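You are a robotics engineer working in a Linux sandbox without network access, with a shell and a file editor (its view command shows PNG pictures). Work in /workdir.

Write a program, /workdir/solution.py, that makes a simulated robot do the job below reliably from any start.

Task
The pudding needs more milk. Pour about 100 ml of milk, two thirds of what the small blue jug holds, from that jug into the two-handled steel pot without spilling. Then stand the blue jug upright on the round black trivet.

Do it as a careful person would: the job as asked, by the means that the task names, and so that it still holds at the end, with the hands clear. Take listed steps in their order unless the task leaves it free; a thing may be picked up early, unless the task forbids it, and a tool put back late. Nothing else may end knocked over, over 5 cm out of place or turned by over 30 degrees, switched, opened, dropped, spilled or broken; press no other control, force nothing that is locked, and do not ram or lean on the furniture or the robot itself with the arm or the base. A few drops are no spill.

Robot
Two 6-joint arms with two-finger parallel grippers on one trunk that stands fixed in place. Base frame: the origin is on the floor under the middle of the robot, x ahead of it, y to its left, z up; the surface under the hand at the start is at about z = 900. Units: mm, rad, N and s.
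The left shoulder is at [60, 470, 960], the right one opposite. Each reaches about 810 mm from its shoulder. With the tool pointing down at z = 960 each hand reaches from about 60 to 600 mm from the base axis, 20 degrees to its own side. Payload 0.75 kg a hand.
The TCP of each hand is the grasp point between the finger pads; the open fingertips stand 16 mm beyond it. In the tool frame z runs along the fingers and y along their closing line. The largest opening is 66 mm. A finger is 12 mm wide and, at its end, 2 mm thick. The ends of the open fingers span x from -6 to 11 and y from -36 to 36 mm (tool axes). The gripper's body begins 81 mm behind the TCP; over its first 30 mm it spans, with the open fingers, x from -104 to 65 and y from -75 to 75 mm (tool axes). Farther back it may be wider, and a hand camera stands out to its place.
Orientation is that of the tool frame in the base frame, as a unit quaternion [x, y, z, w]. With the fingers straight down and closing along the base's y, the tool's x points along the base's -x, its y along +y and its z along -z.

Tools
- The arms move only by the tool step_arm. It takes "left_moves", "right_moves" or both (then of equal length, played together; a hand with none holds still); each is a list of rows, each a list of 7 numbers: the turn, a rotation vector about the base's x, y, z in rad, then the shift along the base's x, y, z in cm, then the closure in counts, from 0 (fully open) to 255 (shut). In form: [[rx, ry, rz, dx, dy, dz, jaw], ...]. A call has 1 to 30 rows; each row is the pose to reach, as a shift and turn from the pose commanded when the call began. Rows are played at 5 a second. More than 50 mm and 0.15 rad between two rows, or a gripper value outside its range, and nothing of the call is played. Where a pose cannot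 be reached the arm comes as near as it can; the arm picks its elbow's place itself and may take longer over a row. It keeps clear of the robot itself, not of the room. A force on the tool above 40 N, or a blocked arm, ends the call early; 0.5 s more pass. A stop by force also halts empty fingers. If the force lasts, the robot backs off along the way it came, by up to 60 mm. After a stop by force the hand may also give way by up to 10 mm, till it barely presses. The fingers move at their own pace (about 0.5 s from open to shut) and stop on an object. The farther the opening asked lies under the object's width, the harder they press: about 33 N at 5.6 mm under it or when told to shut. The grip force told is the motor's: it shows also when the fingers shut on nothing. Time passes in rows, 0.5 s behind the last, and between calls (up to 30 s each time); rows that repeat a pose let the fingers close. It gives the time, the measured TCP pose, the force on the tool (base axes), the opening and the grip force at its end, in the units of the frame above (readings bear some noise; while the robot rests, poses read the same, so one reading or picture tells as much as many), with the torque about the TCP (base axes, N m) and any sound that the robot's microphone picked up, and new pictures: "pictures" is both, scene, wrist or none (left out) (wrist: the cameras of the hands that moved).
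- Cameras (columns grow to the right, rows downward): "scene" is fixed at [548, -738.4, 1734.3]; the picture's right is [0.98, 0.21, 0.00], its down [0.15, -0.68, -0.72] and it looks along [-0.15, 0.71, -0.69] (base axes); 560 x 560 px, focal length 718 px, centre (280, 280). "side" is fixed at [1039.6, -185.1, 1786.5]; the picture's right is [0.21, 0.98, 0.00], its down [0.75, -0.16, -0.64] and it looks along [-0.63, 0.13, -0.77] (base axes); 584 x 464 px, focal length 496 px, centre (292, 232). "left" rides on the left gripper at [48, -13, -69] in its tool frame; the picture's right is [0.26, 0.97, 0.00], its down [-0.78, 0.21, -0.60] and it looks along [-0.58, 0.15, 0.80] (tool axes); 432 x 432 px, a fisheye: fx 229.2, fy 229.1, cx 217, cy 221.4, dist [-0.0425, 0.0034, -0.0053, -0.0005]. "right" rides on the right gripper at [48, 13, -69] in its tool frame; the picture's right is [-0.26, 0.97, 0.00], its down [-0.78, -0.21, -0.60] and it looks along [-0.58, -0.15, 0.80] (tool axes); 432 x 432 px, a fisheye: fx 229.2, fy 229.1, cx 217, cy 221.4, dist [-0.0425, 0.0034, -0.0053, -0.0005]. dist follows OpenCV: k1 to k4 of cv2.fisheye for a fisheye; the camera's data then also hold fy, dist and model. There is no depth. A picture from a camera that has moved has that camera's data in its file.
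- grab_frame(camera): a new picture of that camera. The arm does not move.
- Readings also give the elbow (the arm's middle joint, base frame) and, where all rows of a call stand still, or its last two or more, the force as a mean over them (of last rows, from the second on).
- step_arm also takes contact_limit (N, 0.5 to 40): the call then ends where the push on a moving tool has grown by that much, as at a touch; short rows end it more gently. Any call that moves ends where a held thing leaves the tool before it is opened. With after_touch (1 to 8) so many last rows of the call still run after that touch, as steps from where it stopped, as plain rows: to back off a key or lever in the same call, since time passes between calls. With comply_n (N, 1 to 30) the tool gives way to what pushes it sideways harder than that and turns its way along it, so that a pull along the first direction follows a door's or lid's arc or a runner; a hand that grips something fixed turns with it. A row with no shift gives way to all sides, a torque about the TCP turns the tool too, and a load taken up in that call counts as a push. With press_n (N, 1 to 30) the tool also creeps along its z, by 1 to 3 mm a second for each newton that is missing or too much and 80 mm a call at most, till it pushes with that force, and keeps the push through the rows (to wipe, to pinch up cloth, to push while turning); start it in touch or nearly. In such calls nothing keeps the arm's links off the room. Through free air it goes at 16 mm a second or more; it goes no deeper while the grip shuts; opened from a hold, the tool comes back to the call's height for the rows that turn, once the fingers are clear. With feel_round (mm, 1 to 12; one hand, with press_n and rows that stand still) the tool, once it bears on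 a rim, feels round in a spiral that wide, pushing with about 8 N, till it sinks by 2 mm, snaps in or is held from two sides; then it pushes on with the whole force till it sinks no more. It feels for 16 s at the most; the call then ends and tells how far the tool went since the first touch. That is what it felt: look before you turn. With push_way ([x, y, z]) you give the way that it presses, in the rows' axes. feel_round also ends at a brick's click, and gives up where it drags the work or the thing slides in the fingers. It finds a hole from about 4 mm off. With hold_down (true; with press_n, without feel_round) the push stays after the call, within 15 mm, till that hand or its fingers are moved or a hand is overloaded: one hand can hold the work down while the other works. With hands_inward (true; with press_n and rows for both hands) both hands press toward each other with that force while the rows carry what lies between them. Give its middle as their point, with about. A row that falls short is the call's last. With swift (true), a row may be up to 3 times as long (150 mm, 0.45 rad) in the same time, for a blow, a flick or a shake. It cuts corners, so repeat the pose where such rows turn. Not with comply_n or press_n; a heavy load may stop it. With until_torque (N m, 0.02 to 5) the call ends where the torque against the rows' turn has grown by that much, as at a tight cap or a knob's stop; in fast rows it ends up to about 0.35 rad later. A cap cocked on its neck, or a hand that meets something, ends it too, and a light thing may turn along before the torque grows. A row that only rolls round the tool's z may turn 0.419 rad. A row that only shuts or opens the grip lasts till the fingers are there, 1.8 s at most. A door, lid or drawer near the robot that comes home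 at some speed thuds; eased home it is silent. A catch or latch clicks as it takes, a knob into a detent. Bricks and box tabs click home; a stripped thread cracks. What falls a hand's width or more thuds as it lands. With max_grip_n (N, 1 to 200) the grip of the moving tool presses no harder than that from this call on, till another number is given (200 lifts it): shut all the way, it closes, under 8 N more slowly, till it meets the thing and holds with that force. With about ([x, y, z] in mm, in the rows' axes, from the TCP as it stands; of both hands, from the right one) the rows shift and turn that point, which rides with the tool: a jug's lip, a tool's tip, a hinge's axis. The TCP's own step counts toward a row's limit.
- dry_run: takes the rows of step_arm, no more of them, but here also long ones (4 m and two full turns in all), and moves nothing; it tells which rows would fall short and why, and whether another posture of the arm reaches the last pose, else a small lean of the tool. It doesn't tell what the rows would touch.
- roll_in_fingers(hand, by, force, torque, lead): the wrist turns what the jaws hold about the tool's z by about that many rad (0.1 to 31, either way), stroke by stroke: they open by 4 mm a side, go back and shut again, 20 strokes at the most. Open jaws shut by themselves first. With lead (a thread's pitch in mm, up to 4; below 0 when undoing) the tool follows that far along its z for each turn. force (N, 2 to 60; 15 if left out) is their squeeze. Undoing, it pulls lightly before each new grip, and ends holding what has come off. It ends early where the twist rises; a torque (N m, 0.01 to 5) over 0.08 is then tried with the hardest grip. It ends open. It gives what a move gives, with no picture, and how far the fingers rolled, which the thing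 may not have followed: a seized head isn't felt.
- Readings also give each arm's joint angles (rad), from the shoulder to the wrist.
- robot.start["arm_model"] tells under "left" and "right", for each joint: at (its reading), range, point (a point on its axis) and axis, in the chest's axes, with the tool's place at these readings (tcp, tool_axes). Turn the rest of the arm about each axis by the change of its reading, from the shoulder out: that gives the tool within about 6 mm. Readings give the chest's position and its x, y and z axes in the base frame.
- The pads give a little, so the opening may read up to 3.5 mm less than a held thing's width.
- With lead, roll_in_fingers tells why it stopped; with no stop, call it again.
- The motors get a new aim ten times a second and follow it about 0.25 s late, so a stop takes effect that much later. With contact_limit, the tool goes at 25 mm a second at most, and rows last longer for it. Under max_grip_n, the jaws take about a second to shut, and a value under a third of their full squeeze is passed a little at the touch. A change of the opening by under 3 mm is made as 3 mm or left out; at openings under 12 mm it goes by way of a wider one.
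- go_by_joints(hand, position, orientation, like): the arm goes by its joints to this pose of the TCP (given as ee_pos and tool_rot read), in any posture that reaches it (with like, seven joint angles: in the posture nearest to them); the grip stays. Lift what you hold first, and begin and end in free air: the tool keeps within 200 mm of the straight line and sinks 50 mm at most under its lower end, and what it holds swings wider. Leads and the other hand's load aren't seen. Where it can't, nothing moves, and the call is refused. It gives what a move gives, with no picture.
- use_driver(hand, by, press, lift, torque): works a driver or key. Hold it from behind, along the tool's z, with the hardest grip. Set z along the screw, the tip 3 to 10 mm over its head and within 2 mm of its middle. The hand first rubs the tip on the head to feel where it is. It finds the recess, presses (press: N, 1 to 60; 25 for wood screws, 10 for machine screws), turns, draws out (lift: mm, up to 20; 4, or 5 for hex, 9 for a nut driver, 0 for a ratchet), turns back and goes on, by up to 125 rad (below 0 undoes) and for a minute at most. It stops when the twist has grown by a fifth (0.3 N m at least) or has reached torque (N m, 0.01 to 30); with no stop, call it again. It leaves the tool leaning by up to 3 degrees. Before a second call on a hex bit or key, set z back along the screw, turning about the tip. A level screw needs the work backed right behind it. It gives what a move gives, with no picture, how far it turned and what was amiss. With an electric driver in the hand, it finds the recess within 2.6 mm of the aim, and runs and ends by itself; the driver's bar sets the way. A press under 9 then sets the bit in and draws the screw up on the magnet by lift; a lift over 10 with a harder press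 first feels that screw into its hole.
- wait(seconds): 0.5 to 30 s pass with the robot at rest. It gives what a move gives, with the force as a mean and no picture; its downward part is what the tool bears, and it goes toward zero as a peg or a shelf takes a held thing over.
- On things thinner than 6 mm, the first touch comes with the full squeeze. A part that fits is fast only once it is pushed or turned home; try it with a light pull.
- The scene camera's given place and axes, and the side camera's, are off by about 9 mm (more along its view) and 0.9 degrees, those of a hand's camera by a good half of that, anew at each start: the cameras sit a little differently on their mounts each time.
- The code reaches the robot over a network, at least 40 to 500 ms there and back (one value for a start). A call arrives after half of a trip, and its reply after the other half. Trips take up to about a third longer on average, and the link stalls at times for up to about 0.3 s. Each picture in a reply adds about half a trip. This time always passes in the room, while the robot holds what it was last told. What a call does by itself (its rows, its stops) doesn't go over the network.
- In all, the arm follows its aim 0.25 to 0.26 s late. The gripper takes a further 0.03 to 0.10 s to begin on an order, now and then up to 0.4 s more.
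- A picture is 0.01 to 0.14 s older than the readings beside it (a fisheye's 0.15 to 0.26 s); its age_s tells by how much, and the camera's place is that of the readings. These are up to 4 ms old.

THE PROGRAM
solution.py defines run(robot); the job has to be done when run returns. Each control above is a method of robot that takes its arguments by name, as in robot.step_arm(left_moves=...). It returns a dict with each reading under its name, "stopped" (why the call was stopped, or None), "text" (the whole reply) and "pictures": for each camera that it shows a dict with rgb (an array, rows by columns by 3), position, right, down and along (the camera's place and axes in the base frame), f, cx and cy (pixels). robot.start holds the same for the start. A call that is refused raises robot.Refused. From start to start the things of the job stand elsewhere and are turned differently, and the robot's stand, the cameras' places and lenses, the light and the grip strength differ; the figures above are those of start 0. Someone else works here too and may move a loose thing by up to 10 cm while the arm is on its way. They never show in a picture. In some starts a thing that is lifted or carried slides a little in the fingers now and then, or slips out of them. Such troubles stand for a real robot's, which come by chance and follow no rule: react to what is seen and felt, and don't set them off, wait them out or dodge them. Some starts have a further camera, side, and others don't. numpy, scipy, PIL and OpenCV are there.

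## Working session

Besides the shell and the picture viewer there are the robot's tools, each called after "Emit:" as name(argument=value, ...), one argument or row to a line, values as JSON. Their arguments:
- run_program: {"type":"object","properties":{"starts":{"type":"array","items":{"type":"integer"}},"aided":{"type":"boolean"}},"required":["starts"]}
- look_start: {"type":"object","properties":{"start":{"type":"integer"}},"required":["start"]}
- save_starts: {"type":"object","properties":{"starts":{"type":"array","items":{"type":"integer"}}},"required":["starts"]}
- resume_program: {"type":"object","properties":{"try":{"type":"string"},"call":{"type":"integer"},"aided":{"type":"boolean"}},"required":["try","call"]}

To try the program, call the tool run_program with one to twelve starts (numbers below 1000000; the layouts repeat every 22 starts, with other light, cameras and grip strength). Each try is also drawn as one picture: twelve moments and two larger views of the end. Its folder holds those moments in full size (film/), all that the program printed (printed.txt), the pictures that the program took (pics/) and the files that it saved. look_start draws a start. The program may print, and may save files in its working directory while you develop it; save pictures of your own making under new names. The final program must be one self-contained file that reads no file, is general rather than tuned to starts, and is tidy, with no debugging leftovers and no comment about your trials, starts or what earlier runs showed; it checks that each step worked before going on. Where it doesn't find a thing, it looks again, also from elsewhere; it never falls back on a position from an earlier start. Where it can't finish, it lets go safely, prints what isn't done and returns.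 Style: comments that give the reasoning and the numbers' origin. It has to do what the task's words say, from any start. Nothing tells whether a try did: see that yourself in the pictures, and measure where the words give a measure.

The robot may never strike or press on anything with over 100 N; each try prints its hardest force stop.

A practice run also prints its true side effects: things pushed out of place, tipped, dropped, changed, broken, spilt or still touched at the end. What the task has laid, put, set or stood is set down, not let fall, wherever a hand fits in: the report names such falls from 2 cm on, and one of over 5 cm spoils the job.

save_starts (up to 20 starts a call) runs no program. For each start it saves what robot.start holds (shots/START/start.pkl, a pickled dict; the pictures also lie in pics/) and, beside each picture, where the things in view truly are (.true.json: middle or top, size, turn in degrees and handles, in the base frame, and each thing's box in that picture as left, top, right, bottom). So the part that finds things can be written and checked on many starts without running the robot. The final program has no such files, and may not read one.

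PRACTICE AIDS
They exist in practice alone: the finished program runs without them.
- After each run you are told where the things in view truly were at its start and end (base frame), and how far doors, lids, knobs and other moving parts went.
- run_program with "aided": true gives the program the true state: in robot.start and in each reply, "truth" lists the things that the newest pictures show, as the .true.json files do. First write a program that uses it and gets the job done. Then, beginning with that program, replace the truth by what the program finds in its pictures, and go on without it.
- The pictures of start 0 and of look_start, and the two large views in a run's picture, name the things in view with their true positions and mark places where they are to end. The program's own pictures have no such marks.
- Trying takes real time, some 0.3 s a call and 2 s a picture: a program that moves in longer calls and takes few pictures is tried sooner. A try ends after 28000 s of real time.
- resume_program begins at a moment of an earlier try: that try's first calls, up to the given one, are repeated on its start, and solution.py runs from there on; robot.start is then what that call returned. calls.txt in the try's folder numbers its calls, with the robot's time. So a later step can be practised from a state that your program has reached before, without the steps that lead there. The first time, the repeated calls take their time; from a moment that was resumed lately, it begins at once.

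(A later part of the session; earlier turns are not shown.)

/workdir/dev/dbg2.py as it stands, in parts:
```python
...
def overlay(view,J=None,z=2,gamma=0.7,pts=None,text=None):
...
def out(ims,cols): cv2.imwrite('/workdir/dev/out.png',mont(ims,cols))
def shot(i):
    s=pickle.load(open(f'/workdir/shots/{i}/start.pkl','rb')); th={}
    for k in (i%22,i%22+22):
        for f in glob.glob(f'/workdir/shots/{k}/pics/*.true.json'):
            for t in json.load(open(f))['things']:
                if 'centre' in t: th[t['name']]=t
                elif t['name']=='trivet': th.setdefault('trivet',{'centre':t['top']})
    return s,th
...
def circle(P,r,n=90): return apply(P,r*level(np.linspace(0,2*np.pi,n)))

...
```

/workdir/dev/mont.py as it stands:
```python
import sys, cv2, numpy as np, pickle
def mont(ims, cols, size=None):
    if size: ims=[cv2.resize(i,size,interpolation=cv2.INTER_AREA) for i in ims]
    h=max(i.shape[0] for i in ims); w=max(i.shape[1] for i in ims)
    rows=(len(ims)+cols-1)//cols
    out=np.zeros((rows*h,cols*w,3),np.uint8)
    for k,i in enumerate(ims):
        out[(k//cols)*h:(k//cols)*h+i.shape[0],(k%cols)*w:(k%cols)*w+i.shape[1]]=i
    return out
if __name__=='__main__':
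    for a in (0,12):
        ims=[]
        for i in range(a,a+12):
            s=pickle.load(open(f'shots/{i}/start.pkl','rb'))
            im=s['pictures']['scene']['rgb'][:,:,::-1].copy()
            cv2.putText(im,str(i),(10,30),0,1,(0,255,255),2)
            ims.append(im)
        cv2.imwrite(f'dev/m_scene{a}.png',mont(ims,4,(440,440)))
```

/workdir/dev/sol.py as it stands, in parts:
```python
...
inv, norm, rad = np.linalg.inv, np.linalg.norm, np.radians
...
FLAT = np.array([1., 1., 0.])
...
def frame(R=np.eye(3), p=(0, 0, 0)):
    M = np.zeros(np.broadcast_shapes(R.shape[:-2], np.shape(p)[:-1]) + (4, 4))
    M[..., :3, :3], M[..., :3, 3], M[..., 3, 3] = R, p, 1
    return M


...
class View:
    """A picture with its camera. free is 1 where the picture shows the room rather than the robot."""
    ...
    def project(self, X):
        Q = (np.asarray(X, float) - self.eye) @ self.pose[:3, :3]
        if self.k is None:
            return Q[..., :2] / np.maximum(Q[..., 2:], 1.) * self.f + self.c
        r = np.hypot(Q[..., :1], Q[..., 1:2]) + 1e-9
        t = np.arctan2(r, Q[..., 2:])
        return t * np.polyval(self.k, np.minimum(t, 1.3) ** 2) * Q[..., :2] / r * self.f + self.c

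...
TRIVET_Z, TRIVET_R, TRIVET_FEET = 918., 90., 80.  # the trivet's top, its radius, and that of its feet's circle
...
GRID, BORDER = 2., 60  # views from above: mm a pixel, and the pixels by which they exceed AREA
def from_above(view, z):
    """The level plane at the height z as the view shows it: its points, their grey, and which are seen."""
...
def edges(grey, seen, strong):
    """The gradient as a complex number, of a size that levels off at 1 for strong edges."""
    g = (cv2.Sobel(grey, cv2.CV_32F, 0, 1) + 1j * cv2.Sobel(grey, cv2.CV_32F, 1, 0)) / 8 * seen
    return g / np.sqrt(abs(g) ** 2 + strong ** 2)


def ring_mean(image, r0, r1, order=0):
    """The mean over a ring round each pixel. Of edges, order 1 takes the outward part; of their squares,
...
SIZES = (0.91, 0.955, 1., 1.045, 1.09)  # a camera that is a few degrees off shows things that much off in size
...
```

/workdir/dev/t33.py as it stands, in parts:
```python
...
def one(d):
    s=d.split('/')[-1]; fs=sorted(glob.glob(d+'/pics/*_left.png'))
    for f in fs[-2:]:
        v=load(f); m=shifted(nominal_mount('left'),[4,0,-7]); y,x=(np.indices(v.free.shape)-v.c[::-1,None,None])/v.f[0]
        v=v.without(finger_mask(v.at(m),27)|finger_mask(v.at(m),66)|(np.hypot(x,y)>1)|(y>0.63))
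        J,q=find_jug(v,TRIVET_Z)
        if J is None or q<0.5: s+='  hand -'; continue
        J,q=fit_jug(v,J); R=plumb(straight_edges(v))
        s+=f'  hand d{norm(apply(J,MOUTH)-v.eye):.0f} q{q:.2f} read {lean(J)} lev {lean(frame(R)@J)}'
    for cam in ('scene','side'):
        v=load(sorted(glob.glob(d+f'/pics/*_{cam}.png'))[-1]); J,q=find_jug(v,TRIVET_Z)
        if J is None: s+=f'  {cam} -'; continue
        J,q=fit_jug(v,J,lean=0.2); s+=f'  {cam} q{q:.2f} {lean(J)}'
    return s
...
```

```bash
cd /workdir/dev; cat p2_things.py
```

```text
# ---------------------------------------------------------------------------------------------- the jug
# Its shape, fitted to pictures from all sides: the body's radius over the height, and the handle's middle line.
PROFILE = CubicSpline([1, 6, 14, 22, 30, 38, 48, 58, 68, 78, 86, 93, 98.5],
                      [27.62, 29.31, 31.96, 34.44, 36.56, 37.12, 35.67, 33.46, 31.19, 29.39, 29.42, 30.39, 31.07],
                      bc_type='natural')
HANDLE = np.array([[-28.04, 77.85], [-38.62, 85.73], [-51.77, 86.69], [-65.12, 79.78], [-71.79, 65.57],
                   [-66.65, 49.17], [-50.89, 32.11], [-35.48, 29.3]])
WALL, GLAZE = 3., 78.  # the wall's thickness; inside, the blue glaze reaches down to this height
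LIP, MOUTH, MIDDLE = np.array([37., 0., 100.]), 100 * UP, 60 * UP


def rings(r, z, phi=np.linspace(-np.pi, np.pi, 73)):
    """Level rings round the jug's axis, drawn out toward the spout in the top 25 mm."""
    r, z = np.asarray(r, float)[:, None], np.asarray(z, float)[:, None]
    r = r + 8.51 * np.clip((z - 75) / 25, 0, 1) ** 0.81 * np.exp(-(wrap(phi) / 0.34) ** 2)
    return np.stack([r * np.cos(phi), r * np.sin(phi), z + 0 * phi], -1)


class JugShape:
    """The jug's blue surface. Views are given in the jug's frame."""

    def __init__(self):
        z, a, inner = np.linspace(1, 98.5, 27), np.linspace(0, np.pi, 5)[1:], np.linspace(95, GLAZE, 5)
        r = PROFILE(z)
        self.body = rings(np.r_[r[0] - 4, r[0] - 1, r, r[-1] + WALL / 2 * (np.cos(a) - 1), PROFILE(inner) - WALL],
                          np.r_[0, 0.1, z, 98.5 + WALL / 2 * np.sin(a), inner])
        line, t = CubicSpline(np.arange(8), HANDLE, bc_type='natural'), np.linspace(0, 7, 24)
        n, a = unit(line(t, 1))[:, ::-1] * [1, -1], np.linspace(0, 2 * np.pi, 13)
        xz = line(t)[:, None] + 4.11 * np.cos(a)[None, :, None] * n[:, None]  # the handle is 8 by 12 mm thick
        self.handle = np.stack([xz[..., 0], 6.22 * np.sin(a) + 0 * xz[..., 0], xz[..., 1]], -1)
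        self.normals = [unit(np.cross(np.gradient(G, axis=1), np.gradient(G, axis=0)))
                        for G in (self.body, self.handle)]
        self.normals[1] *= -np.sign(self.normals[1][13, 0, 0])
        self.hull = np.r_[self.body[[1, 12, 29], :72:6].reshape(-1, 3), self.handle[6:20:3, :12:3].reshape(-1, 3)]

    def mask(self, view, zoom=1, inside=False):
        """The pixels that are blue; with inside, also those of the white inside."""
        mask = np.zeros(np.array(view.blue.shape) * zoom, np.uint8)
        body, handle = (np.round(((view.project(G) + 0.5) * zoom - 0.5).clip(-3000, 3000) * 16).astype(np.int32)
                        for G in (self.body, self.handle))
        for uv in (body[:-7], handle):
            for k in range(len(uv) - 1):
                cv2.fillConvexPoly(mask, cv2.convexHull(uv[k:k + 2].reshape(-1, 2)), 1, 8, 4)
        if view.eye[2] > MOUTH[2] and not inside:
            white = np.ones_like(mask)
            for uv in body[-8:]:
                white &= cv2.fillPoly(np.zeros_like(mask), [uv], 1, 8, 4)
            mask &= 1 - white
        return mask

    def outline(self, view):
        """Points where the blue ends in the picture, and their outward normals there."""
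        X, N = [], []
        for G, n in zip((self.body, self.handle), self.normals):
            facing = ((G - view.eye) * n).sum(-1)
            for a, b in ((np.s_[:-1], np.s_[1:]), (np.s_[:, :-1], np.s_[:, 1:])):
                cut = facing[a] * facing[b] < 0
                t = (facing[a][cut] / (facing[a][cut] - facing[b][cut]))[:, None]
                X.append(G[a][cut] * (1 - t) + G[b][cut] * t)
                N.append(n[a][cut] * (1 - t) + n[b][cut] * t)
        X, N = np.concatenate(X), np.concatenate(N)
        uv = view.project(X)
        N = unit(view.project(X + 0.05 * N) - uv + 1e-12)
        mask, seen = self.mask(view, 2), view.shows(uv)
        for d, blue in ((-1.5, 1), (1.5, 0), (3, 0)):
            seen &= map_coordinates(mask, ((uv + d * N) * 2 + 0.5).T[::-1], order=0, cval=2) == blue
        return X[seen], N[seen]


JUG = JugShape()
KNOWN = 0.04  # twist for fits from close by, where neither spout nor handle may show in the outline


def fit_jug(view, J, lean=0.1, twist=0.5):
    """Lays the jug's outline on the blue edges, from a pose that is off by up to 8 mm, lean and twist.

    Gives the pose and the share of the outline that lies on an edge: over 0.8 for a good fit in plain
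    view, under 0.4 for a wrong one.
    """
    def moved(x):
        R = turn(x[:3])
        return J @ frame(R, MIDDLE - R @ MIDDLE + x[3:])

    x = np.zeros(6)
    for reach in np.round(np.geomspace(max(8 * view.scale(apply(J, MIDDLE)), 2), 1.6, 8).clip(2)):
        X, N = JUG.outline(view.within(moved(x)))
        if len(X) < 30:
            return J, 0.
        miss, fall = steepest(view.blue, view.within(moved(x)).project(X), N, reach)
        sharp = fall > max(4., 0.25 * np.percentile(fall, 70))
        x = improve(x, lambda x: (view.within(moved(x)).project(X) * N).sum(1), miss,
                    sharp / (1 + (3 * miss / reach) ** 2) ** 2 / (reach / 2) ** 2, [lean, lean, twist, 25, 25, 25])
    return moved(x), np.mean(sharp & (abs(miss) < 1))


def blueness(view):
    """About 0.4 on the jug and 0 on white or grey things, whatever the light's colour."""
    white = view.soft[view.grey >= np.percentile(view.grey, 70)].mean(0)
    r, g, b = np.moveaxis(view.soft * white.mean() / white, -1, 0)
    return ((b - np.maximum(r, g)) / (b + 15)).astype(np.float32) * view.free


def match(view, blue, J, span):
    """Slides the jug's silhouette by up to span mm to where it covers the blue best: the overlap and that pose."""
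    mask = JUG.mask(view.within(J))
    x, y, w, h = cv2.boundingRect(mask)
    if min(w, h) < 8:
        return 0., J
    n = int(span * view.scale(apply(J, MIDDLE))) + 1
    shape = np.pad(mask[y:y + h, x:x + w], 5).astype(np.float32)

    def total(image, weight):
        window = np.pad(image.astype(np.float32), n + 5)[y:y + h + 2 * n + 10, x:x + w + 2 * n + 10]
        return cv2.matchTemplate(window, weight, cv2.TM_CCORR)

    either = np.maximum(total(view.free, shape) + total(blue, 1 - shape), 0.35 * shape.sum())
    _, overlap, _, (dx, dy) = cv2.minMaxLoc(total(blue, shape) / either)
    R = turn(np.cross(*view.ray(np.array([[0, 0], [dx - n, dy - n]]) + [x + w / 2, y + h / 2])))
    return overlap, pivoted(J, R, view.eye)


def refind_jug(view, guesses, span, twist=0.5):
    """The best fit from among rough guesses, which may be off by span across the view."""
    blue = np.clip(6 * blueness(view) - 0.5, 0, 1)
    matches = sorted((match(view, blue, J, span) for J in guesses), key=lambda m: -m[0])
    return max((fit_jug(view, J, twist=twist) for _, J in matches[:3]), key=lambda fit: fit[1])


def find_jug(view, base):
    """The jug standing at the height base anywhere in the picture: its pose (or None) and the fit's share."""
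    blue = blueness(view)
    core = cv2.morphologyEx((blue > 0.22).astype(np.uint8), cv2.MORPH_OPEN, np.ones((3, 3)))
    count, labels, stats, middles = cv2.connectedComponentsWithStats(
        cv2.morphologyEx(core, cv2.MORPH_CLOSE, np.ones((9, 9))))
    found = [(0., None, 0.)]
    for k in range(1, count):
        spot = view.on_plane(middles[k], base + MIDDLE[2])
        size = stats[k, cv2.CC_STAT_AREA] / view.scale(spot) ** 2  # the whole jug shows about 6000 square mm
        if not 500 < size < 20000 or not all(a < c < b for c, (a, b) in zip(spot, AREA)):
            continue
        share, tries = np.clip(2.5 * blue / np.percentile(blue[labels == k], 70) - 0.6, 0, 1), []
        for yaw in rad(np.arange(0, 360, 15)):
            middle = spot
            for span in (45, 12):
                overlap, J = match(view, share, frame(rz(yaw), middle - MIDDLE), span)
                middle = view.on_plane(view.project(apply(J, MIDDLE)), spot[2])
            tries.append((overlap, frame(rz(yaw), middle - MIDDLE)))
        for overlap, J in sorted(tries, key=lambda t: -t[0])[:4]:
            if overlap > 0.4:
                J, quality = fit_jug(view, J, lean=0.05)
                found.append((quality * match(view, share, J, 0)[0], J, quality))
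    return max(found, key=lambda f: f[0])[1:]


def milk_level(view, J):
    """The height at which the jug's shaded far wall meets the milk, or None if no such edge shows.

    The wall is darkest just over the milk. Farther down, the edge of a shadow on the milk may be stronger.
    """
    local, z = view.within(J), np.arange(8, GLAZE - 4, 0.5)
    X = rings(PROFILE(z) - WALL, z, heading(-local.eye) + np.linspace(-0.7, 0.7, 29))
    uv = local.project(X)
    seen = local.shows(uv) & (norm(local.on_plane(uv, MOUTH[2])[..., :2], axis=-1) < 26.5)  # through the mouth
    grey, both = sample(view.grey, uv), seen[:-6] & seen[6:]
    darkest = z[np.argmin([np.median(row[some]) if some.sum() > 8 else np.inf for row, some in zip(grey, seen)])]
    rise = ((grey[:-6] - grey[6:]) * both).sum(1) / np.maximum(both.sum(1), 12)
    k, step = summit(rise[None] * (z[3:-3] > darkest - 9))
    return z[3] + 0.5 * k[0] if step[0] > 0.1 else None


# --------------------------------------------------------------------------------------- pot and trivet
RIM_Z, RIM_IN, RIM_OUT, PUDDING_Z = 1001., 105., 115.5, 938.  # the pot's flanged rim, and what is in it
EAR_Z, EAR_R, EAR_AT = 985., 46., 111.  # its handles are loops of this radius, this far from its middle
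TRIVET_Z, TRIVET_R, TRIVET_FEET = 918., 90., 80.  # the trivet's top, its radius, and that of its feet's circle
MARGIN = 50.  # what a place to stand the jug on keeps from the counter's edge and from other things
GRID, BORDER = 2., 60  # views from above: mm a pixel, and the pixels by which they exceed AREA


def from_above(view, z):
    """The level plane at the height z as the view shows it: its points, their grey, and which are seen."""
    x, y = (np.arange(a - GRID * BORDER, b + GRID * BORDER, GRID) for a, b in AREA)
    X = np.stack(np.broadcast_arrays(x[:, None], y[None], z), -1)
    uv = view.project(X)
    seen = view.shows(uv) & (unit(X - view.eye) @ view.pose[:3, 2] > 0.45)
    return X, sample(view.grey, uv), cv2.erode(seen.astype(np.uint8), np.ones((3, 3)))


def edges(grey, seen, strong):
    """The gradient as a complex number, of a size that levels off at 1 for strong edges."""
    g = (cv2.Sobel(grey, cv2.CV_32F, 0, 1) + 1j * cv2.Sobel(grey, cv2.CV_32F, 1, 0)) / 8 * seen
    return g / np.sqrt(abs(g) ** 2 + strong ** 2)


def ring_mean(image, r0, r1, order=0):
    """The mean over a ring round each pixel. Of edges, order 1 takes the outward part; of their squares,
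    order 2 takes how much more they run along the ring than across it."""
    n = int(r1 / GRID) + 1
    d = GRID * (np.arange(-n, n + 1)[:, None] + 1j * np.arange(-n, n + 1)[None])
    ring = (abs(d) >= r0) & (abs(d) <= r1)
    kernel = ring * np.exp(1j * order * np.angle(d)) / ring.sum()
    return sum(cv2.filter2D(part(image).astype(np.float32), -1, part(kernel), borderType=cv2.BORDER_CONSTANT)
               for part in (np.real, np.imag))


def peak(X, score, least, near):
    """The best place in AREA, or within 13 cm of near: as far as a thing may be moved and misjudged."""
    X, score = X[BORDER:-BORDER, BORDER:-BORDER], score[BORDER:-BORDER, BORDER:-BORDER]
    score = score if near is None else score * (norm((X - near) * FLAT, axis=-1) < 130)
    return X[np.unravel_index(score.argmax(), score.shape)] if score.max() > least else None


SIZES = (0.91, 0.955, 1., 1.045, 1.09)  # a camera that is a few degrees off shows things that much off in size


def find_pot(view, near=None):
    """The middle of the pot's rim, or None.

    What the steel mirrors varies, but three circles over one another stay: the flange's band of fine lines,
    the light pudding's edge against the wall, and the shadow round the foot.
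    """
    X, grey, seen = from_above(view, RIM_Z)
    fine = edges(grey - cv2.GaussianBlur(grey, (0, 0), 3), seen, 0.03) ** 2
    rim = np.max([ring_mean(fine, s * RIM_IN - 1, s * RIM_OUT + 2, 2) for s in SIZES], 0)
    pudding = -ring_mean(edges(*from_above(view, PUDDING_Z)[1:], 0.015), 88, 102, 1)
    foot = ring_mean(edges(*from_above(view, COUNTER + 3)[1:], 0.015), 104, 122, 1)
    score = rim / np.maximum(ring_mean(seen, RIM_IN, RIM_OUT), 0.6) + (pudding + foot) / 2
    return peak(X, score, 0.6 if near is None else 0.4, near)


def find_trivet(view, near=None):
    """The middle of the trivet's top: a dark ring on the light counter. None if not in view."""
    X, grey, seen = from_above(view, TRIVET_Z - 3)
    g = edges(grey, seen, 0.06)
    score = np.max([ring_mean(g, s * TRIVET_R - 3, s * TRIVET_R + 4, 1) /
                    np.maximum(ring_mean(seen, s * TRIVET_R - 3, s * TRIVET_R + 4), 0.45) for s in SIZES], 0)
    middle = peak(X, score, 0.6, near)
    return None if middle is None else middle + 3 * UP


def find_ears(view, pot):
    """The heading of the line through the pot's handles: where two loops of glints stand out from its wall."""
    headings = rad(np.arange(0, 180, 3))
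    arc = level(np.linspace(-1.2, 1.2, 15))[:, None] * np.arange(EAR_R - 14, EAR_R + 4, 1.5)[:, None] + [EAR_AT, 0, 0]
    uv = view.project(np.einsum('hij,arj->hari', rz(np.r_[headings, headings + np.pi]), arc) + pot * FLAT + EAR_Z * UP)
    slope = abs(np.diff(sample(view.grey, uv), axis=2)).mean(2) * view.shows(uv).all(2)
    return headings[(slope / (slope + 0.03)).mean(1).reshape(2, -1).sum(0).argmax()]


def find_bare(view, J):
    """Places on the counter that keep MARGIN from its edge and from all things but the jug."""
    X, grey, seen = from_above(view, COUNTER)
    plain = (seen > 0) & (abs(edges(cv2.GaussianBlur(grey, (0, 0), 1), seen, 0.03)) < 0.75)
    plain &= grey > np.percentile(grey[plain], 75) - 0.7
    jug = cv2.dilate(JUG.mask(view.within(J), inside=True), np.ones((3, 3)), iterations=int(12 * view.scale(J[:3, 3])))
    hidden = sample(jug, view.project(X)) > 0
    _, labels = cv2.connectedComponents(cv2.erode(plain.astype(np.uint8), np.ones((5, 5))))
    beside = labels[(norm((X - J[:3, 3]) * FLAT, axis=-1) < 120) & (labels > 0)]
    if not len(beside):
        return np.zeros((0, 3))
    top = cv2.dilate((labels == np.bincount(beside).argmax()).astype(np.uint8), np.ones((5, 5)))
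    outline = cv2.fillConvexPoly(np.zeros_like(top), cv2.convexHull(cv2.findNonZero(top)), 1)
    room = GRID * cv2.distanceTransform(top | (outline & hidden), cv2.DIST_L2, 5)
    return X[::3, ::3][room[::3, ::3] > MARGIN]
```

```bash
cd /workdir/dev; cat dbg2.py; cat t29.py; cat t30.py; ls ../runs/030_start155/pics | sed -n 1,12p; ls ../shots | head -80 | tr '\n' ' '; cat ../runs/030_start155/pics/$(ls ../runs/030_start155/pics | grep json | sed -n 30p)
```

```text
import pickle, sys, glob, json
sys.path.insert(0,'/workdir/dev')
from sol import *
from mont import mont
np.set_printoptions(suppress=True,precision=2,linewidth=170)
deg=np.degrees
def truth(r,name):
    t=[t for t in r.get('truth',[]) if t['name']==name and 'centre' in t]; return t[0] if t else None
def true_jug(j):
    R=rz(np.radians(j['yaw']+180)); return frame(R,np.array([*j['centre'][:2],j['foot_top_z'][0]])+R[:,0]*18.4)
def show(M): return f"{M[:3,3].round(1)} {np.degrees(Rotation.from_matrix(M[:3,:3]).as_rotvec()).round(1)}"
def overlay(view,J=None,z=2,gamma=0.7,pts=None,text=None):
    im=(255*(view.rgb[:,:,::-1]/255.)**gamma).astype('uint8'); im=cv2.resize(im,None,fx=z,fy=z,interpolation=cv2.INTER_CUBIC)
    if J is not None:
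        X,_=JUG.outline(view.within(J))
        for u in view.within(J).project(X): cv2.circle(im,tuple(np.round((u+.5)*z-.5).astype(int)),1 if z>2 else 0,(0,255,255),-1)
    if pts is not None:
        for u in view.project(np.asarray(pts).reshape(-1,3)): cv2.circle(im,tuple(np.round((u+.5)*z-.5).astype(int)),1 if z>1 else 0,(0,0,255),-1)
    if text is not None: cv2.putText(im,str(text),(5,22),0,0.7,(0,255,255),2)
    return im
def out(ims,cols): cv2.imwrite('/workdir/dev/out.png',mont(ims,cols))
def shot(i):
    s=pickle.load(open(f'/workdir/shots/{i}/start.pkl','rb')); th={}
    for k in (i%22,i%22+22):
        for f in glob.glob(f'/workdir/shots/{k}/pics/*.true.json'):
            for t in json.load(open(f))['things']:
                if 'centre' in t: th[t['name']]=t
                elif t['name']=='trivet': th.setdefault('trivet',{'centre':t['top']})
    return s,th
def hview(pic,r,cam,m=None):
    m=shifted(nominal_mount(cam),[4,0,-7]) if m is None else m; v=View(pic,m); v=v.without(finger_mask(v,r[cam+'_gripper_width'])); return v.at(forward(np.delete(r[cam+'_joint angles'],2),cam)@m)
def shot_view(s,cam):
    return hview(s['pictures'][cam],s,cam) if cam in ('left','right') else View(s['pictures'][cam])
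def circle(P,r,n=90): return apply(P,r*level(np.linspace(0,2*np.pi,n)))

def logged(run,by=None):
    L=pickle.load(open(f'/workdir/runs/{run}/log.pkl','rb')); res=[]
    for i,(k,a,r) in enumerate(L):
        if 'view' in r and (by is None or r.get('by') in by):
            pose,mount,op=r['view']; v=View(r['pictures'][a['camera']],mount)
            x,y=np.moveaxis((np.indices(v.free.shape)[::-1].T.swapaxes(0,1)-v.c)/v.f,-1,0)
            res.append((i,v.without(finger_mask(v,op)|(np.hypot(x,y)>1)|(y>0.63)).at(pose),r))
    return res
# independent look at the milk level in the pictures of unlogged runs
from dbg2 import *
import os
from multiprocessing import Pool
def one(d):
    res=[]
    for f in sorted(glob.glob(d+'/pics/*_left.png')+glob.glob(d+'/pics/*_right.png')):
        p=json.load(open(f[:-3]+'json')); p['rgb']=cv2.imread(f)[:,:,::-1]; side='left' if 'left' in f else 'right'
        v=View(p); aim=v.eye+190*v.pose[:3,:3]@rx(rad(18))[:,2]
        if abs(aim[2]-1009)>45 or f.endswith(('000_left.png','000_right.png')): continue
        m=shifted(nominal_mount(side),[4,0,-7]); y,x=(np.indices(v.free.shape)-v.c[::-1,None,None])/v.f[0]
        v=v.without(finger_mask(v.at(m),66)|(np.hypot(x,y)>1)|(y>0.63))
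        J,s=find_jug(v,COUNTER)
        if J is None or s<0.6: continue
        J,s=fit_jug(v,J)
        if norm(apply(J,MOUTH)-aim)>70 or tilt(J)>0.25: continue
        h=milk_level(v,J); local=v.within(J)
        pts=None if h is None else apply(J,rings(PROFILE([h])-WALL,[h],heading(-local.eye)+np.linspace(-.7,.7,5))[0])
        im=overlay(v,None,z=2,pts=pts); c=((v.project(apply(J,88*UP))+.5)*2).astype(int)
        im=np.pad(im,((100,100),(105,105),(0,0)))[c[1]:c[1]+200,c[0]:c[0]+210].copy()
        ml=None if h is None else round(float(np.interp(h,*LEVELS)))
        cv2.putText(im,f"{d.split('start')[-1]} #{os.path.basename(f)[:3]} {ml}",(5,16),0,0.5,(0,255,255),2); res.append((os.path.basename(f)[:3],ml,im))
    return d,res
if __name__=='__main__':
    ds=sorted(sum((glob.glob(f'/workdir/runs/{a}*') for a in sys.argv[1:]),[])); ims=[]
    for d,res in Pool(4).map(one,ds):
        print(d.split('/')[-1],[(a,b) for a,b,_ in res]); ims+=[r[2] for r in res]
    out(ims,6)
from dbg2 import *
ims=[]
for d in sorted(sum((glob.glob(f'/workdir/runs/{a}*') for a in sys.argv[1:]),[])):
    im=cv2.imread(sorted(glob.glob(d+'/film/*.png'))[-1]); im=(255*(im/255.)**0.7).astype('uint8'); im=cv2.resize(im,(400,400),interpolation=cv2.INTER_AREA)
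    cv2.putText(im,d.split('start')[-1],(5,22),0,0.7,(0,255,255),2); ims.append(im)
out(ims,4)
000_left.json
000_left.png
000_right.json
000_right.png
000_scene.json
000_scene.png
000_side.json
000_side.png
001_scene.json
001_scene.png
003_left.json
003_left.png
0 1 10 11 12 13 14 15 16 17 18 19 2 20 21 22 23 24 25 26 27 28 29 3 30 31 32 33 34 35 36 37 38 39 4 5 6 7 8 9 {"position": [249.7, -58.3, 1055.0], "right": [-0.8924, 0.4235, 0.1555], "down": [0.3607, 0.4627, 0.8098], "along": [0.271, 0.7788, -0.5657], "f": 229.2, "cx": 217.0, "cy": 221.4, "fy": 229.1, "dist": [-0.0425, 0.0034, -0.0053, -0.0005], "model": "fisheye", "age_s": 0.209}
```

```bash
cd /workdir/dev; cat > t36.py <<'EOF'
# trivet scores in the fixed cameras' pictures of all runs: at the true place and the best elsewhere
from dbg2 import *
import os
from multiprocessing import Pool
def scoremap(view):
    X, grey, seen = from_above(view, TRIVET_Z - 3)
    g = edges(grey, seen, 0.06)
    score = np.max([ring_mean(g, s * TRIVET_R - 3, s * TRIVET_R + 4, 1) /
                    np.maximum(ring_mean(seen, s * TRIVET_R - 3, s * TRIVET_R + 4), 0.45) for s in SIZES], 0)
    return X[BORDER:-BORDER,BORDER:-BORDER],score[BORDER:-BORDER,BORDER:-BORDER]
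def load(f):
    p=json.load(open(f[:-3]+'json')); p['rgb']=cv2.imread(f)[:,:,::-1]; return View(p)
def one(a):
    d,step=a
    n=int(d.split('start')[-1]); true=np.array(shot(n%22)[1]['trivet']['centre'],float)
    res=[]
    for f in sorted(glob.glob(d+'/pics/*_scene.png')+glob.glob(d+'/pics/*_side.png'))[::step]:
        X,s=scoremap(load(f)); near=norm((X-true)*FLAT,axis=-1)<130
        k=np.unravel_index((s*~near).argmax(),s.shape)
        res.append((os.path.basename(f),float(s[near].max()),float(s[k]),X[k][:2]))
    return d,true,res
if __name__=='__main__':
    ds=sorted(sum((glob.glob(f'/workdir/runs/{a}*') for a in sys.argv[2:]),[]))
    allr=Pool(6).map(one,[(d,int(sys.argv[1])) for d in ds]); pickle.dump(allr,open('triv.pkl','wb'))
    for d,true,res in allr:
        line=d.split('/')[-1]+f' {true[:2]}'
        for cam in ('scene','side'):
            r=[x for x in res if cam in x[0]]
            if r:
                w=max(r,key=lambda x:x[2]); t=np.array([x[1] for x in r])
                line+=f" | {cam} n{len(r)} true {t.min():.2f}/{np.median(t):.2f}/{t.max():.2f} false {w[2]:.2f} {w[3]} wins {sum(x[2]>max(x[1],0.6) for x in r)}"
        print(line)
EOF
nproc; time python t36.py 2 024 025 028 029 030
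```

```text
2
024_start120 [578. 297.] | scene n9 true 0.73/0.84/0.85 false 0.62 [694. 452.] wins 0 | side n1 true 0.88/0.88/0.88 false 0.43 [324. 472.] wins 0
024_start121 [544. 201.] | scene n15 true 0.81/0.89/0.89 false 0.35 [418. -80.] wins 0 | side n3 true 0.82/0.83/0.83 false 0.61 [ 574. -350.] wins 0
024_start122 [605. 209.] | scene n15 true 0.73/0.84/0.84 false 0.47 [692. 376.] wins 0 | side n3 true 0.81/0.81/0.81 false 0.43 [314. 418.] wins 0
024_start123 [642. 197.] | scene n16 true 0.55/0.68/0.68 false 0.57 [788. 394.] wins 0 | side n3 true 0.77/0.88/0.88 false 0.33 [336. 186.] wins 0
024_start124 [556. 227.] | scene n14 true 0.44/0.66/0.66 false 0.47 [666. 368.] wins 0 | side n3 true 0.77/0.83/0.83 false 0.48 [690. 374.] wins 0
024_start125 [598. 275.] | scene n8 true 0.54/0.67/0.67 false 0.63 [ 592. -292.] wins 2 | side n1 true 0.94/0.94/0.94 false 0.36 [ 572. -308.] wins 0
024_start126 [512. 241.] | scene n13 true 0.69/0.91/0.91 false 0.67 [680. 418.] wins 0 | side n4 true 0.60/0.77/0.86 false 0.41 [674. 428.] wins 0
024_start127 [591. 221.] | scene n14 true 0.77/0.91/0.91 false 0.66 [684. 426.] wins 0 | side n4 true 0.81/0.92/0.92 false 0.35 [ 738. -346.] wins 0
024_start128 [657. 282.] | scene n10 true 0.64/0.81/0.82 false 0.43 [ 616. -308.] wins 0 | side n4 true 0.83/0.93/0.93 false 0.58 [738. 478.] wins 0
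024_start129 [537. 268.] | scene n14 true 0.66/0.80/0.81 false 0.47 [ 726. -350.] wins 0 | side n2 true 0.87/0.87/0.87 false 0.39 [192. 440.] wins 0
024_start130 [596. 197.] | scene n14 true 0.64/0.93/0.93 false 0.51 [242. 392.] wins 0 | side n2 true 0.92/0.92/0.93 false 0.37 [762. 440.] wins 0
024_start131 [588. 245.] | scene n15 true 0.64/0.78/0.79 false 0.54 [728. 472.] wins 0 | side n3 true 0.93/0.93/0.93 false 0.42 [730. 404.] wins 0
025_start132 [584. 285.] | scene n13 true 0.71/0.80/0.80 false 0.46 [744. 408.] wins 0 | side n3 true 0.60/0.84/0.84 false 0.57 [ 642. -350.] wins 0
025_start133 [582. 215.] | scene n12 true 0.74/0.81/0.85 false 0.39 [666. 446.] wins 0 | side n6 true 0.68/0.82/0.91 false 0.41 [192. 478.] wins 0
025_start134 [561. 206.] | scene n10 true 0.64/0.80/0.80 false 0.48 [670. 396.] wins 0 | side n3 true 0.88/0.93/0.93 false 0.36 [214. 462.] wins 0
025_start135 [550. 282.] | scene n16 true 0.73/0.87/0.88 false 0.66 [666. 470.] wins 0 | side n3 true 0.81/0.92/0.92 false 0.51 [ 762. -304.] wins 0
025_start136 [560. 246.] | scene n13 true 0.58/0.80/0.81 false 0.48 [ 766. -342.] wins 0 | side n3 true 0.61/0.72/0.72 false 0.50 [ 564. -150.] wins 0
025_start137 [594. 324.] | scene n8 true 0.67/0.76/0.77 false 0.51 [ 762. -312.] wins 0 | side n1 true 0.79/0.79/0.79 false 0.39 [584. 478.] wins 0
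025_start138 [619. 235.] | scene n16 true 0.79/0.93/0.93 false 0.52 [758. 426.] wins 0 | side n3 true 0.95/0.95/0.95 false 0.49 [686. 422.] wins 0
025_start139 [665. 193.] | scene n18 true 0.80/0.92/0.92 false 0.55 [746. 416.] wins 0 | side n4 true 0.76/0.76/0.77 false 0.38 [720. 356.] wins 0
025_start140 [550. 195.] | scene n13 true 0.79/0.93/0.93 false 0.36 [670. 368.] wins 0 | side n2 true 0.94/0.95/0.95 false 0.47 [464. 406.] wins 0
025_start141 [619. 268.] | scene n14 true 0.55/0.78/0.79 false 0.33 [700. 382.] wins 0 | side n3 true 0.65/0.76/0.77 false 0.47 [ 758. -350.] wins 0
028_start142 [578. 297.] | scene n7 true 0.78/0.90/0.90 false 0.56 [682. 472.] wins 0 | side n3 true 0.72/0.73/0.78 false 0.43 [ 596. -298.] wins 0
028_start143 [544. 201.] | scene n15 true 0.79/0.91/0.92 false 0.48 [682. 418.] wins 0 | side n2 true 0.41/0.65/0.89 false 0.46 [380. -70.] wins 0
028_start144 [605. 209.] | scene n15 true 0.57/0.73/0.74 false 0.62 [708. 390.] wins 0 | side n4 true 0.78/0.85/0.91 false 0.46 [340. -42.] wins 0
028_start145 [642. 197.] | scene n15 true 0.63/0.79/0.80 false 0.45 [ 198. -238.] wins 0 | side n2 true 0.92/0.92/0.92 false 0.35 [ 638. -350.] wins 0
028_start146 [556. 227.] | scene n15 true 0.63/0.73/0.73 false 0.58 [678. 374.] wins 0 | side n2 true 0.84/0.84/0.84 false 0.37 [284. 144.] wins 0
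028_start147 [598. 275.] | scene n9 true 0.71/0.87/0.88 false 0.34 [380. 202.] wins 0 | side n1 true 0.73/0.73/0.73 false 0.48 [ 756. -296.] wins 0
028_start148 [512. 241.] | scene n13 true 0.75/0.90/0.90 false 0.40 [676. 434.] wins 0 | side n4 true 0.77/0.84/0.91 false 0.52 [690. 424.] wins 0
028_start151 [537. 268.] | scene n18 true 0.72/0.78/0.79 false 0.44 [724. 442.] wins 0 | side n3 true 0.84/0.84/0.84 false 0.39 [690. 404.] wins 0
028_start154 [584. 285.] | scene n13 true 0.75/0.86/0.87 false 0.37 [312. 474.] wins 0 | side n4 true 0.73/0.78/0.82 false 0.55 [746. 432.] wins 0
028_start159 [594. 324.] | scene n9 true 0.66/0.74/0.74 false 0.49 [ 598. -306.] wins 0 | side n1 true 0.78/0.78/0.78 false 0.45 [748. 476.] wins 0
028_start163 [619. 268.] | scene n9 true 0.64/0.72/0.73 false 0.55 [710. 460.] wins 0 | side n1 true 0.73/0.73/0.73 false 0.45 [682. 436.] wins 0
028_start176 [584. 285.] | scene n13 true 0.68/0.79/0.80 false 0.37 [386.  38.] wins 0 | side n4 true 0.67/0.71/0.74 false 0.61 [732. 400.] wins 0
029_start149 [591. 221.] | scene n16 true 0.71/0.87/0.88 false 0.52 [674. 422.] wins 0 | side n8 true 0.60/0.95/0.95 false 0.49 [266. 440.] wins 0
029_start150 [657. 282.] | scene n10 true 0.77/0.91/0.91 false 0.52 [726. 478.] wins 0 | side n2 true 0.91/0.91/0.91 false 0.40 [736. 458.] wins 0
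029_start152 [596. 197.] | scene n13 true 0.62/0.81/0.82 false 0.51 [690. 356.] wins 0 | side n4 true 0.79/0.93/0.94 false 0.37 [790. 464.] wins 0
029_start153 [588. 245.] | scene n21 true 0.69/0.83/0.83 false 0.50 [736. 432.] wins 0 | side n6 true 0.75/0.86/0.87 false 0.37 [ 492. -128.] wins 0
029_start155 [582. 215.] | scene n69 true 0.43/0.57/0.58 false 0.64 [ 586. -332.] wins 69 | side n2 true 0.95/0.95/0.95 false 0.39 [184. 478.] wins 0
029_start156 [561. 206.] | scene n12 true 0.66/0.79/0.79 false 0.40 [ 724. -130.] wins 0 | side n3 true 0.66/0.66/0.76 false 0.41 [658. 376.] wins 0
029_start157 [550. 282.] | scene n16 true 0.47/0.78/0.78 false 0.52 [ 628. -282.] wins 0 | side n3 true 0.90/0.91/0.91 false 0.38 [788. 230.] wins 0
029_start158 [560. 246.] | scene n15 true 0.73/0.83/0.84 false 0.56 [712. 434.] wins 0 | side n2 true 0.93/0.93/0.93 false 0.60 [700. 428.] wins 0
029_start160 [619. 235.] | scene n15 true 0.62/0.75/0.76 false 0.56 [ 592. -350.] wins 0 | side n4 true 0.82/0.88/0.95 false 0.55 [668. 420.] wins 0
029_start161 [665. 193.] | scene n15 true 0.70/0.81/0.82 false 0.43 [ 204. -274.] wins 0 | side n4 true 0.77/0.82/0.86 false 0.33 [310. -16.] wins 0
029_start162 [550. 195.] | scene n14 true 0.65/0.88/0.88 false 0.60 [684. 368.] wins 0 | side n2 true 0.46/0.47/0.49 false 0.40 [ 248. -192.] wins 0
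030_start149 [591. 221.] | scene n14 true 0.66/0.87/0.88 false 0.53 [674. 422.] wins 0 | side n4 true 0.62/0.94/0.95 false 0.48 [246. 436.] wins 0
030_start153 [588. 245.] | scene n15 true 0.70/0.83/0.83 false 0.50 [736. 432.] wins 0 | side n2 true 0.86/0.87/0.87 false 0.32 [266. -28.] wins 0
030_start155 [582. 215.] | scene n58 true 0.49/0.57/0.58 false 0.64 [ 580. -338.] wins 58 | side n4 true 0.95/0.95/0.95 false 0.41 [184. 478.] wins 0
real	2m29.048s
user	4m41.829s
sys	0m6.470s
```

```bash
cd /workdir/dev; cat > t37.py <<'EOF'
from t36 import *
ims=[]
for d,k in (('030_start155','000'),('024_start125','000'),('024_start124','000'),('024_start126','000')):
    v=load(f'/workdir/runs/{d}/pics/{k}_scene.png')
    X,grey,seen=from_above(v,TRIVET_Z-3)
    g=cv2.normalize(grey*seen+grey.min()*(1-seen),None,0,255,cv2.NORM_MINMAX).astype('uint8')[::-1,::-1]
    ims.append(overlay(v,None,z=1,text=d)); ims.append(cv2.resize(cv2.cvtColor(g,cv2.COLOR_GRAY2BGR),(697,560)))
im=np.vstack([np.hstack(ims[i:i+2]) for i in (0,2,4)])
cv2.imwrite('out.png',im)
EOF
python t37.py
```

```text
(no output)
```

View /workdir/dev/out.png

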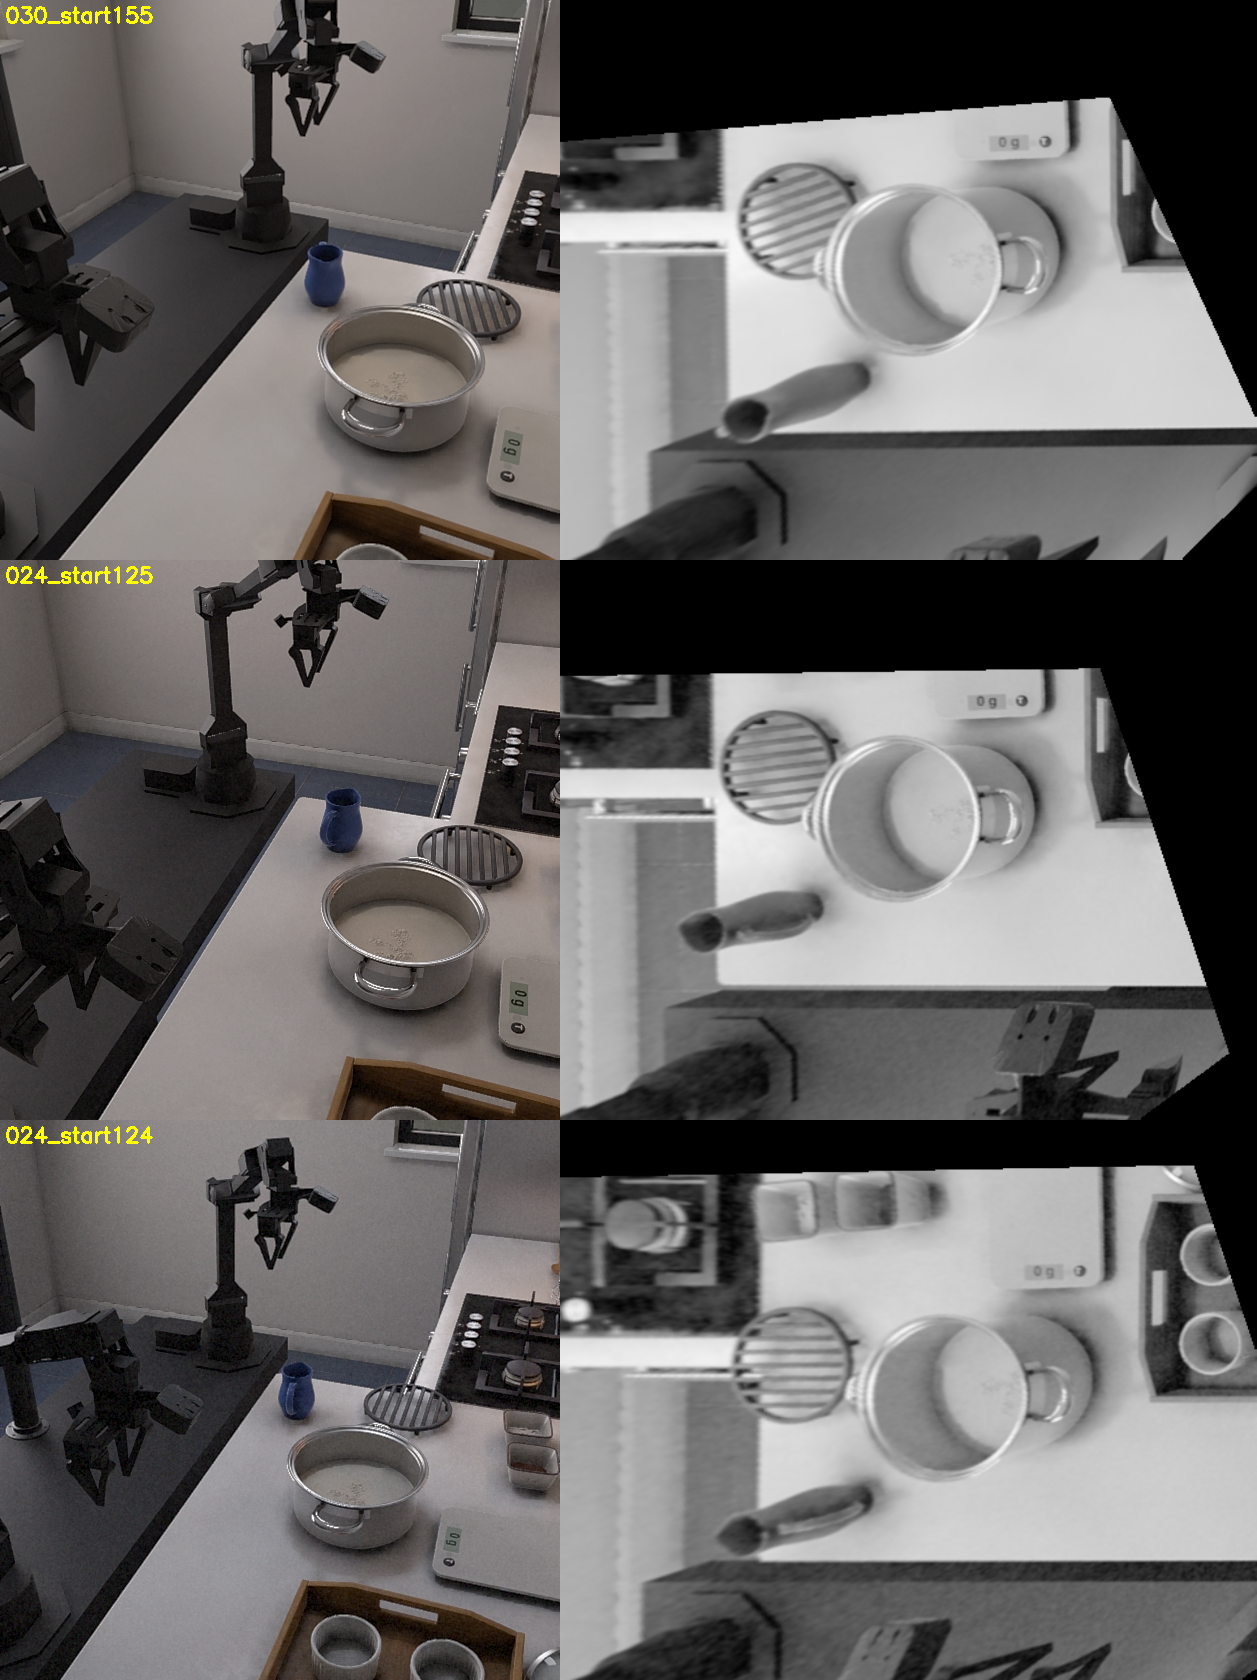

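```bash
cd /workdir/dev; cat > t38.py <<'EOF'
from t36 import load
from dbg2 import *
import os
from multiprocessing import Pool
cv2.setNumThreads(1)
def feats(view):
    X, grey, seen = from_above(view, TRIVET_Z - 3)
    g = edges(grey, seen, 0.06)
    F={}
    F['ring'] = np.max([ring_mean(g, s * TRIVET_R - 3, s * TRIVET_R + 4, 1) /
                    np.maximum(ring_mean(seen, s * TRIVET_R - 3, s * TRIVET_R + 4), 0.45) for s in SIZES], 0)
    F['ring7'] = np.max([ring_mean(g, s * TRIVET_R - 3, s * TRIVET_R + 4, 1) /
                    np.maximum(ring_mean(seen, s * TRIVET_R - 3, s * TRIVET_R + 4), 0.7) for s in SIZES], 0)
    sn=np.maximum(ring_mean(seen,0,70),0.45)
    F['bars']=np.hypot(ring_mean(g**2,0,70),ring_mean(1j*g**2,0,70))/sn
    f=edges(grey-cv2.GaussianBlur(grey,(0,0),3),seen,0.04)**2
    F['fine']=np.hypot(ring_mean(f,0,70),ring_mean(1j*f,0,70))/sn
    F['seen']=ring_mean(seen,0,70)
    c=np.s_[BORDER:-BORDER,BORDER:-BORDER]
    return X[c],{k:v[c] for k,v in F.items()}
def cands(view,true):
    X,F=feats(view); s=F['ring']
    top=(s==cv2.dilate(s,np.ones((9,9))))&(s>0.25)
    return [(norm((X[i,j]-true)*FLAT),X[i,j,:2],{k:float(v[i,j]) for k,v in F.items()}) for i,j in zip(*np.nonzero(top))]
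def one(d):
    n=int(d.split('start')[-1]) if 'start' in d else int(d.split('/')[-1]); true=np.array(shot(n%22)[1]['trivet']['centre'],float)
    res=[]
    for cam,k in (('scene',6),('side',3)):
        fs=sorted(glob.glob(d+f'/pics/*_{cam}.png'))
        for i in np.unique(np.linspace(0,len(fs)-1,k).astype(int)) if fs else []:
            res.append((fs[i],cands(load(fs[i]),true)))
    return res
if __name__=='__main__':
    ds=sorted(sum((glob.glob(f'/workdir/runs/{a}*') for a in ('02','01')),[]))
    ds=list({d.split('start')[-1]:d for d in ds}.values())+sorted(glob.glob('/workdir/shots/*'))
    print(len(ds))
    pickle.dump(sum(Pool(2).map(one,ds),[]),open('triv.pkl','wb'))
EOF
time python t38.py
cat > t39.py <<'EOF'
import pickle,numpy as np,cv2
D=pickle.load(open('triv.pkl','rb'))
for name,fn in {'ring':lambda f:f['ring'],'ring+bars':lambda f:f['ring']+f['bars'],'ring+fine':lambda f:f['ring']+f['fine'],'ring7+fine':lambda f:f['ring7']+f['fine'],
   'min':lambda f:min(f['ring'],f['fine']*1.3),'sqrt':lambda f:np.sqrt(max(f['ring']*f['fine'],0)),'sqrtb':lambda f:np.sqrt(max(f['ring']*f['bars'],0))}.items():
    T=[];Fa=[]
    for f,c in D:
        t=[fn(x[2]) for x in c if x[0]<60]; fa=[(fn(x[2]),f,x[1]) for x in c if x[0]>130]
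        T.append(max(t,default=0)); Fa.append(max(fa,key=lambda x:x[0],default=(0,f,0)))
    T=np.array(T); A=np.array([x[0] for x in Fa])
    print(name,len(T),'true pct',np.percentile(T,[0,1,2,5,10,50]).round(2),'false pct',np.percentile(A,[50,90,99,100]).round(2),'true under max false',(T<A.max()).mean().round(3),max(Fa,key=lambda x:x[0])[1:])
EOF
python t39.py
```

```text
123
ring 758 true pct [0.38 0.48 0.55 0.65 0.68 0.82] false pct [0.45 0.59 0.65 0.66] true under max false 0.07 ('/workdir/runs/024_start127/pics/041_scene.png', array([684., 426.]))
ring+bars 758 true pct [0.5  0.78 0.87 0.94 0.99 1.29] false pct [0.58 0.73 0.81 0.83] true under max false 0.012 ('/workdir/runs/024_start125/pics/076_scene.png', array([ 596., -288.]))
ring+fine 758 true pct [0.53 0.82 0.91 0.97 1.02 1.33] false pct [0.6  0.73 0.8  0.88] true under max false 0.016 ('/workdir/runs/018_start29/pics/000_side.png', array([778., 436.]))
ring7+fine 758 true pct [0.53 0.82 0.91 0.97 1.02 1.33] false pct [0.53 0.65 0.75 0.81] true under max false 0.011 ('/workdir/runs/018_start9/pics/097_scene.png', array([464., 426.]))
min 758 true pct [0.14 0.21 0.27 0.32 0.38 0.66] false pct [0.27 0.34 0.39 0.45] true under max false 0.168 ('/workdir/runs/018_start29/pics/000_side.png', array([756., 458.]))
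sqrt 758 true pct [0.23 0.33 0.37 0.42 0.46 0.64] false pct [0.27 0.33 0.38 0.42] true under max false 0.044 ('/workdir/runs/018_start29/pics/000_side.png', array([778., 436.]))
sqrtb 758 true pct [0.2  0.3  0.36 0.4  0.44 0.62] false pct [0.25 0.34 0.38 0.39] true under max false 0.038 ('/workdir/runs/029_start160/pics/255_scene.png', array([ 600., -340.]))
real	4m38.454s
user	8m40.997s
sys	0m5.433s
```

```bash
cd /workdir/dev; cat > t40.py <<'EOF'
from t36 import load
from dbg2 import *
D=pickle.load(open('triv.pkl','rb'))
fn=lambda f:f['ring7']+f['fine']
T=[];Fa=[]
for f,c in D:
    T.append(max([(fn(x[2]),f,x[1],x[2]) for x in c if x[0]<60],key=lambda x:x[0],default=(0,f,np.zeros(2),{})))
    Fa.append(max([(fn(x[2]),f,x[1],x[2]) for x in c if x[0]>60],key=lambda x:x[0],default=(0,f,np.zeros(2),{})))
ims=[]
for s,f,p,F in sorted(T,key=lambda x:x[0])[:15]+sorted(Fa,key=lambda x:-x[0])[:15]:
    v=load(f); P=frame(p=[*p,915]); im=overlay(v,None,z=1,pts=circle(P,90,24)); c=v.project(P[:3,3]).astype(int).clip(0,460)
    im=cv2.resize(np.pad(im,((90,90),(90,90),(0,0)))[c[1]:c[1]+180,c[0]:c[0]+180],(250,250))
    cv2.putText(im,f"{s:.2f} {f.split('/')[-3][-8:]} {f.split('/')[-1][:8]}",(3,14),0,0.5,(0,255,255),1)
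    cv2.putText(im,' '.join(f"{F[k]:.2f}" for k in ('ring7','fine','bars')),(3,244),0,0.5,(0,255,255),1); ims.append(im)
out(ims,5)
EOF
python t40.py
```

```text
(no output)
```

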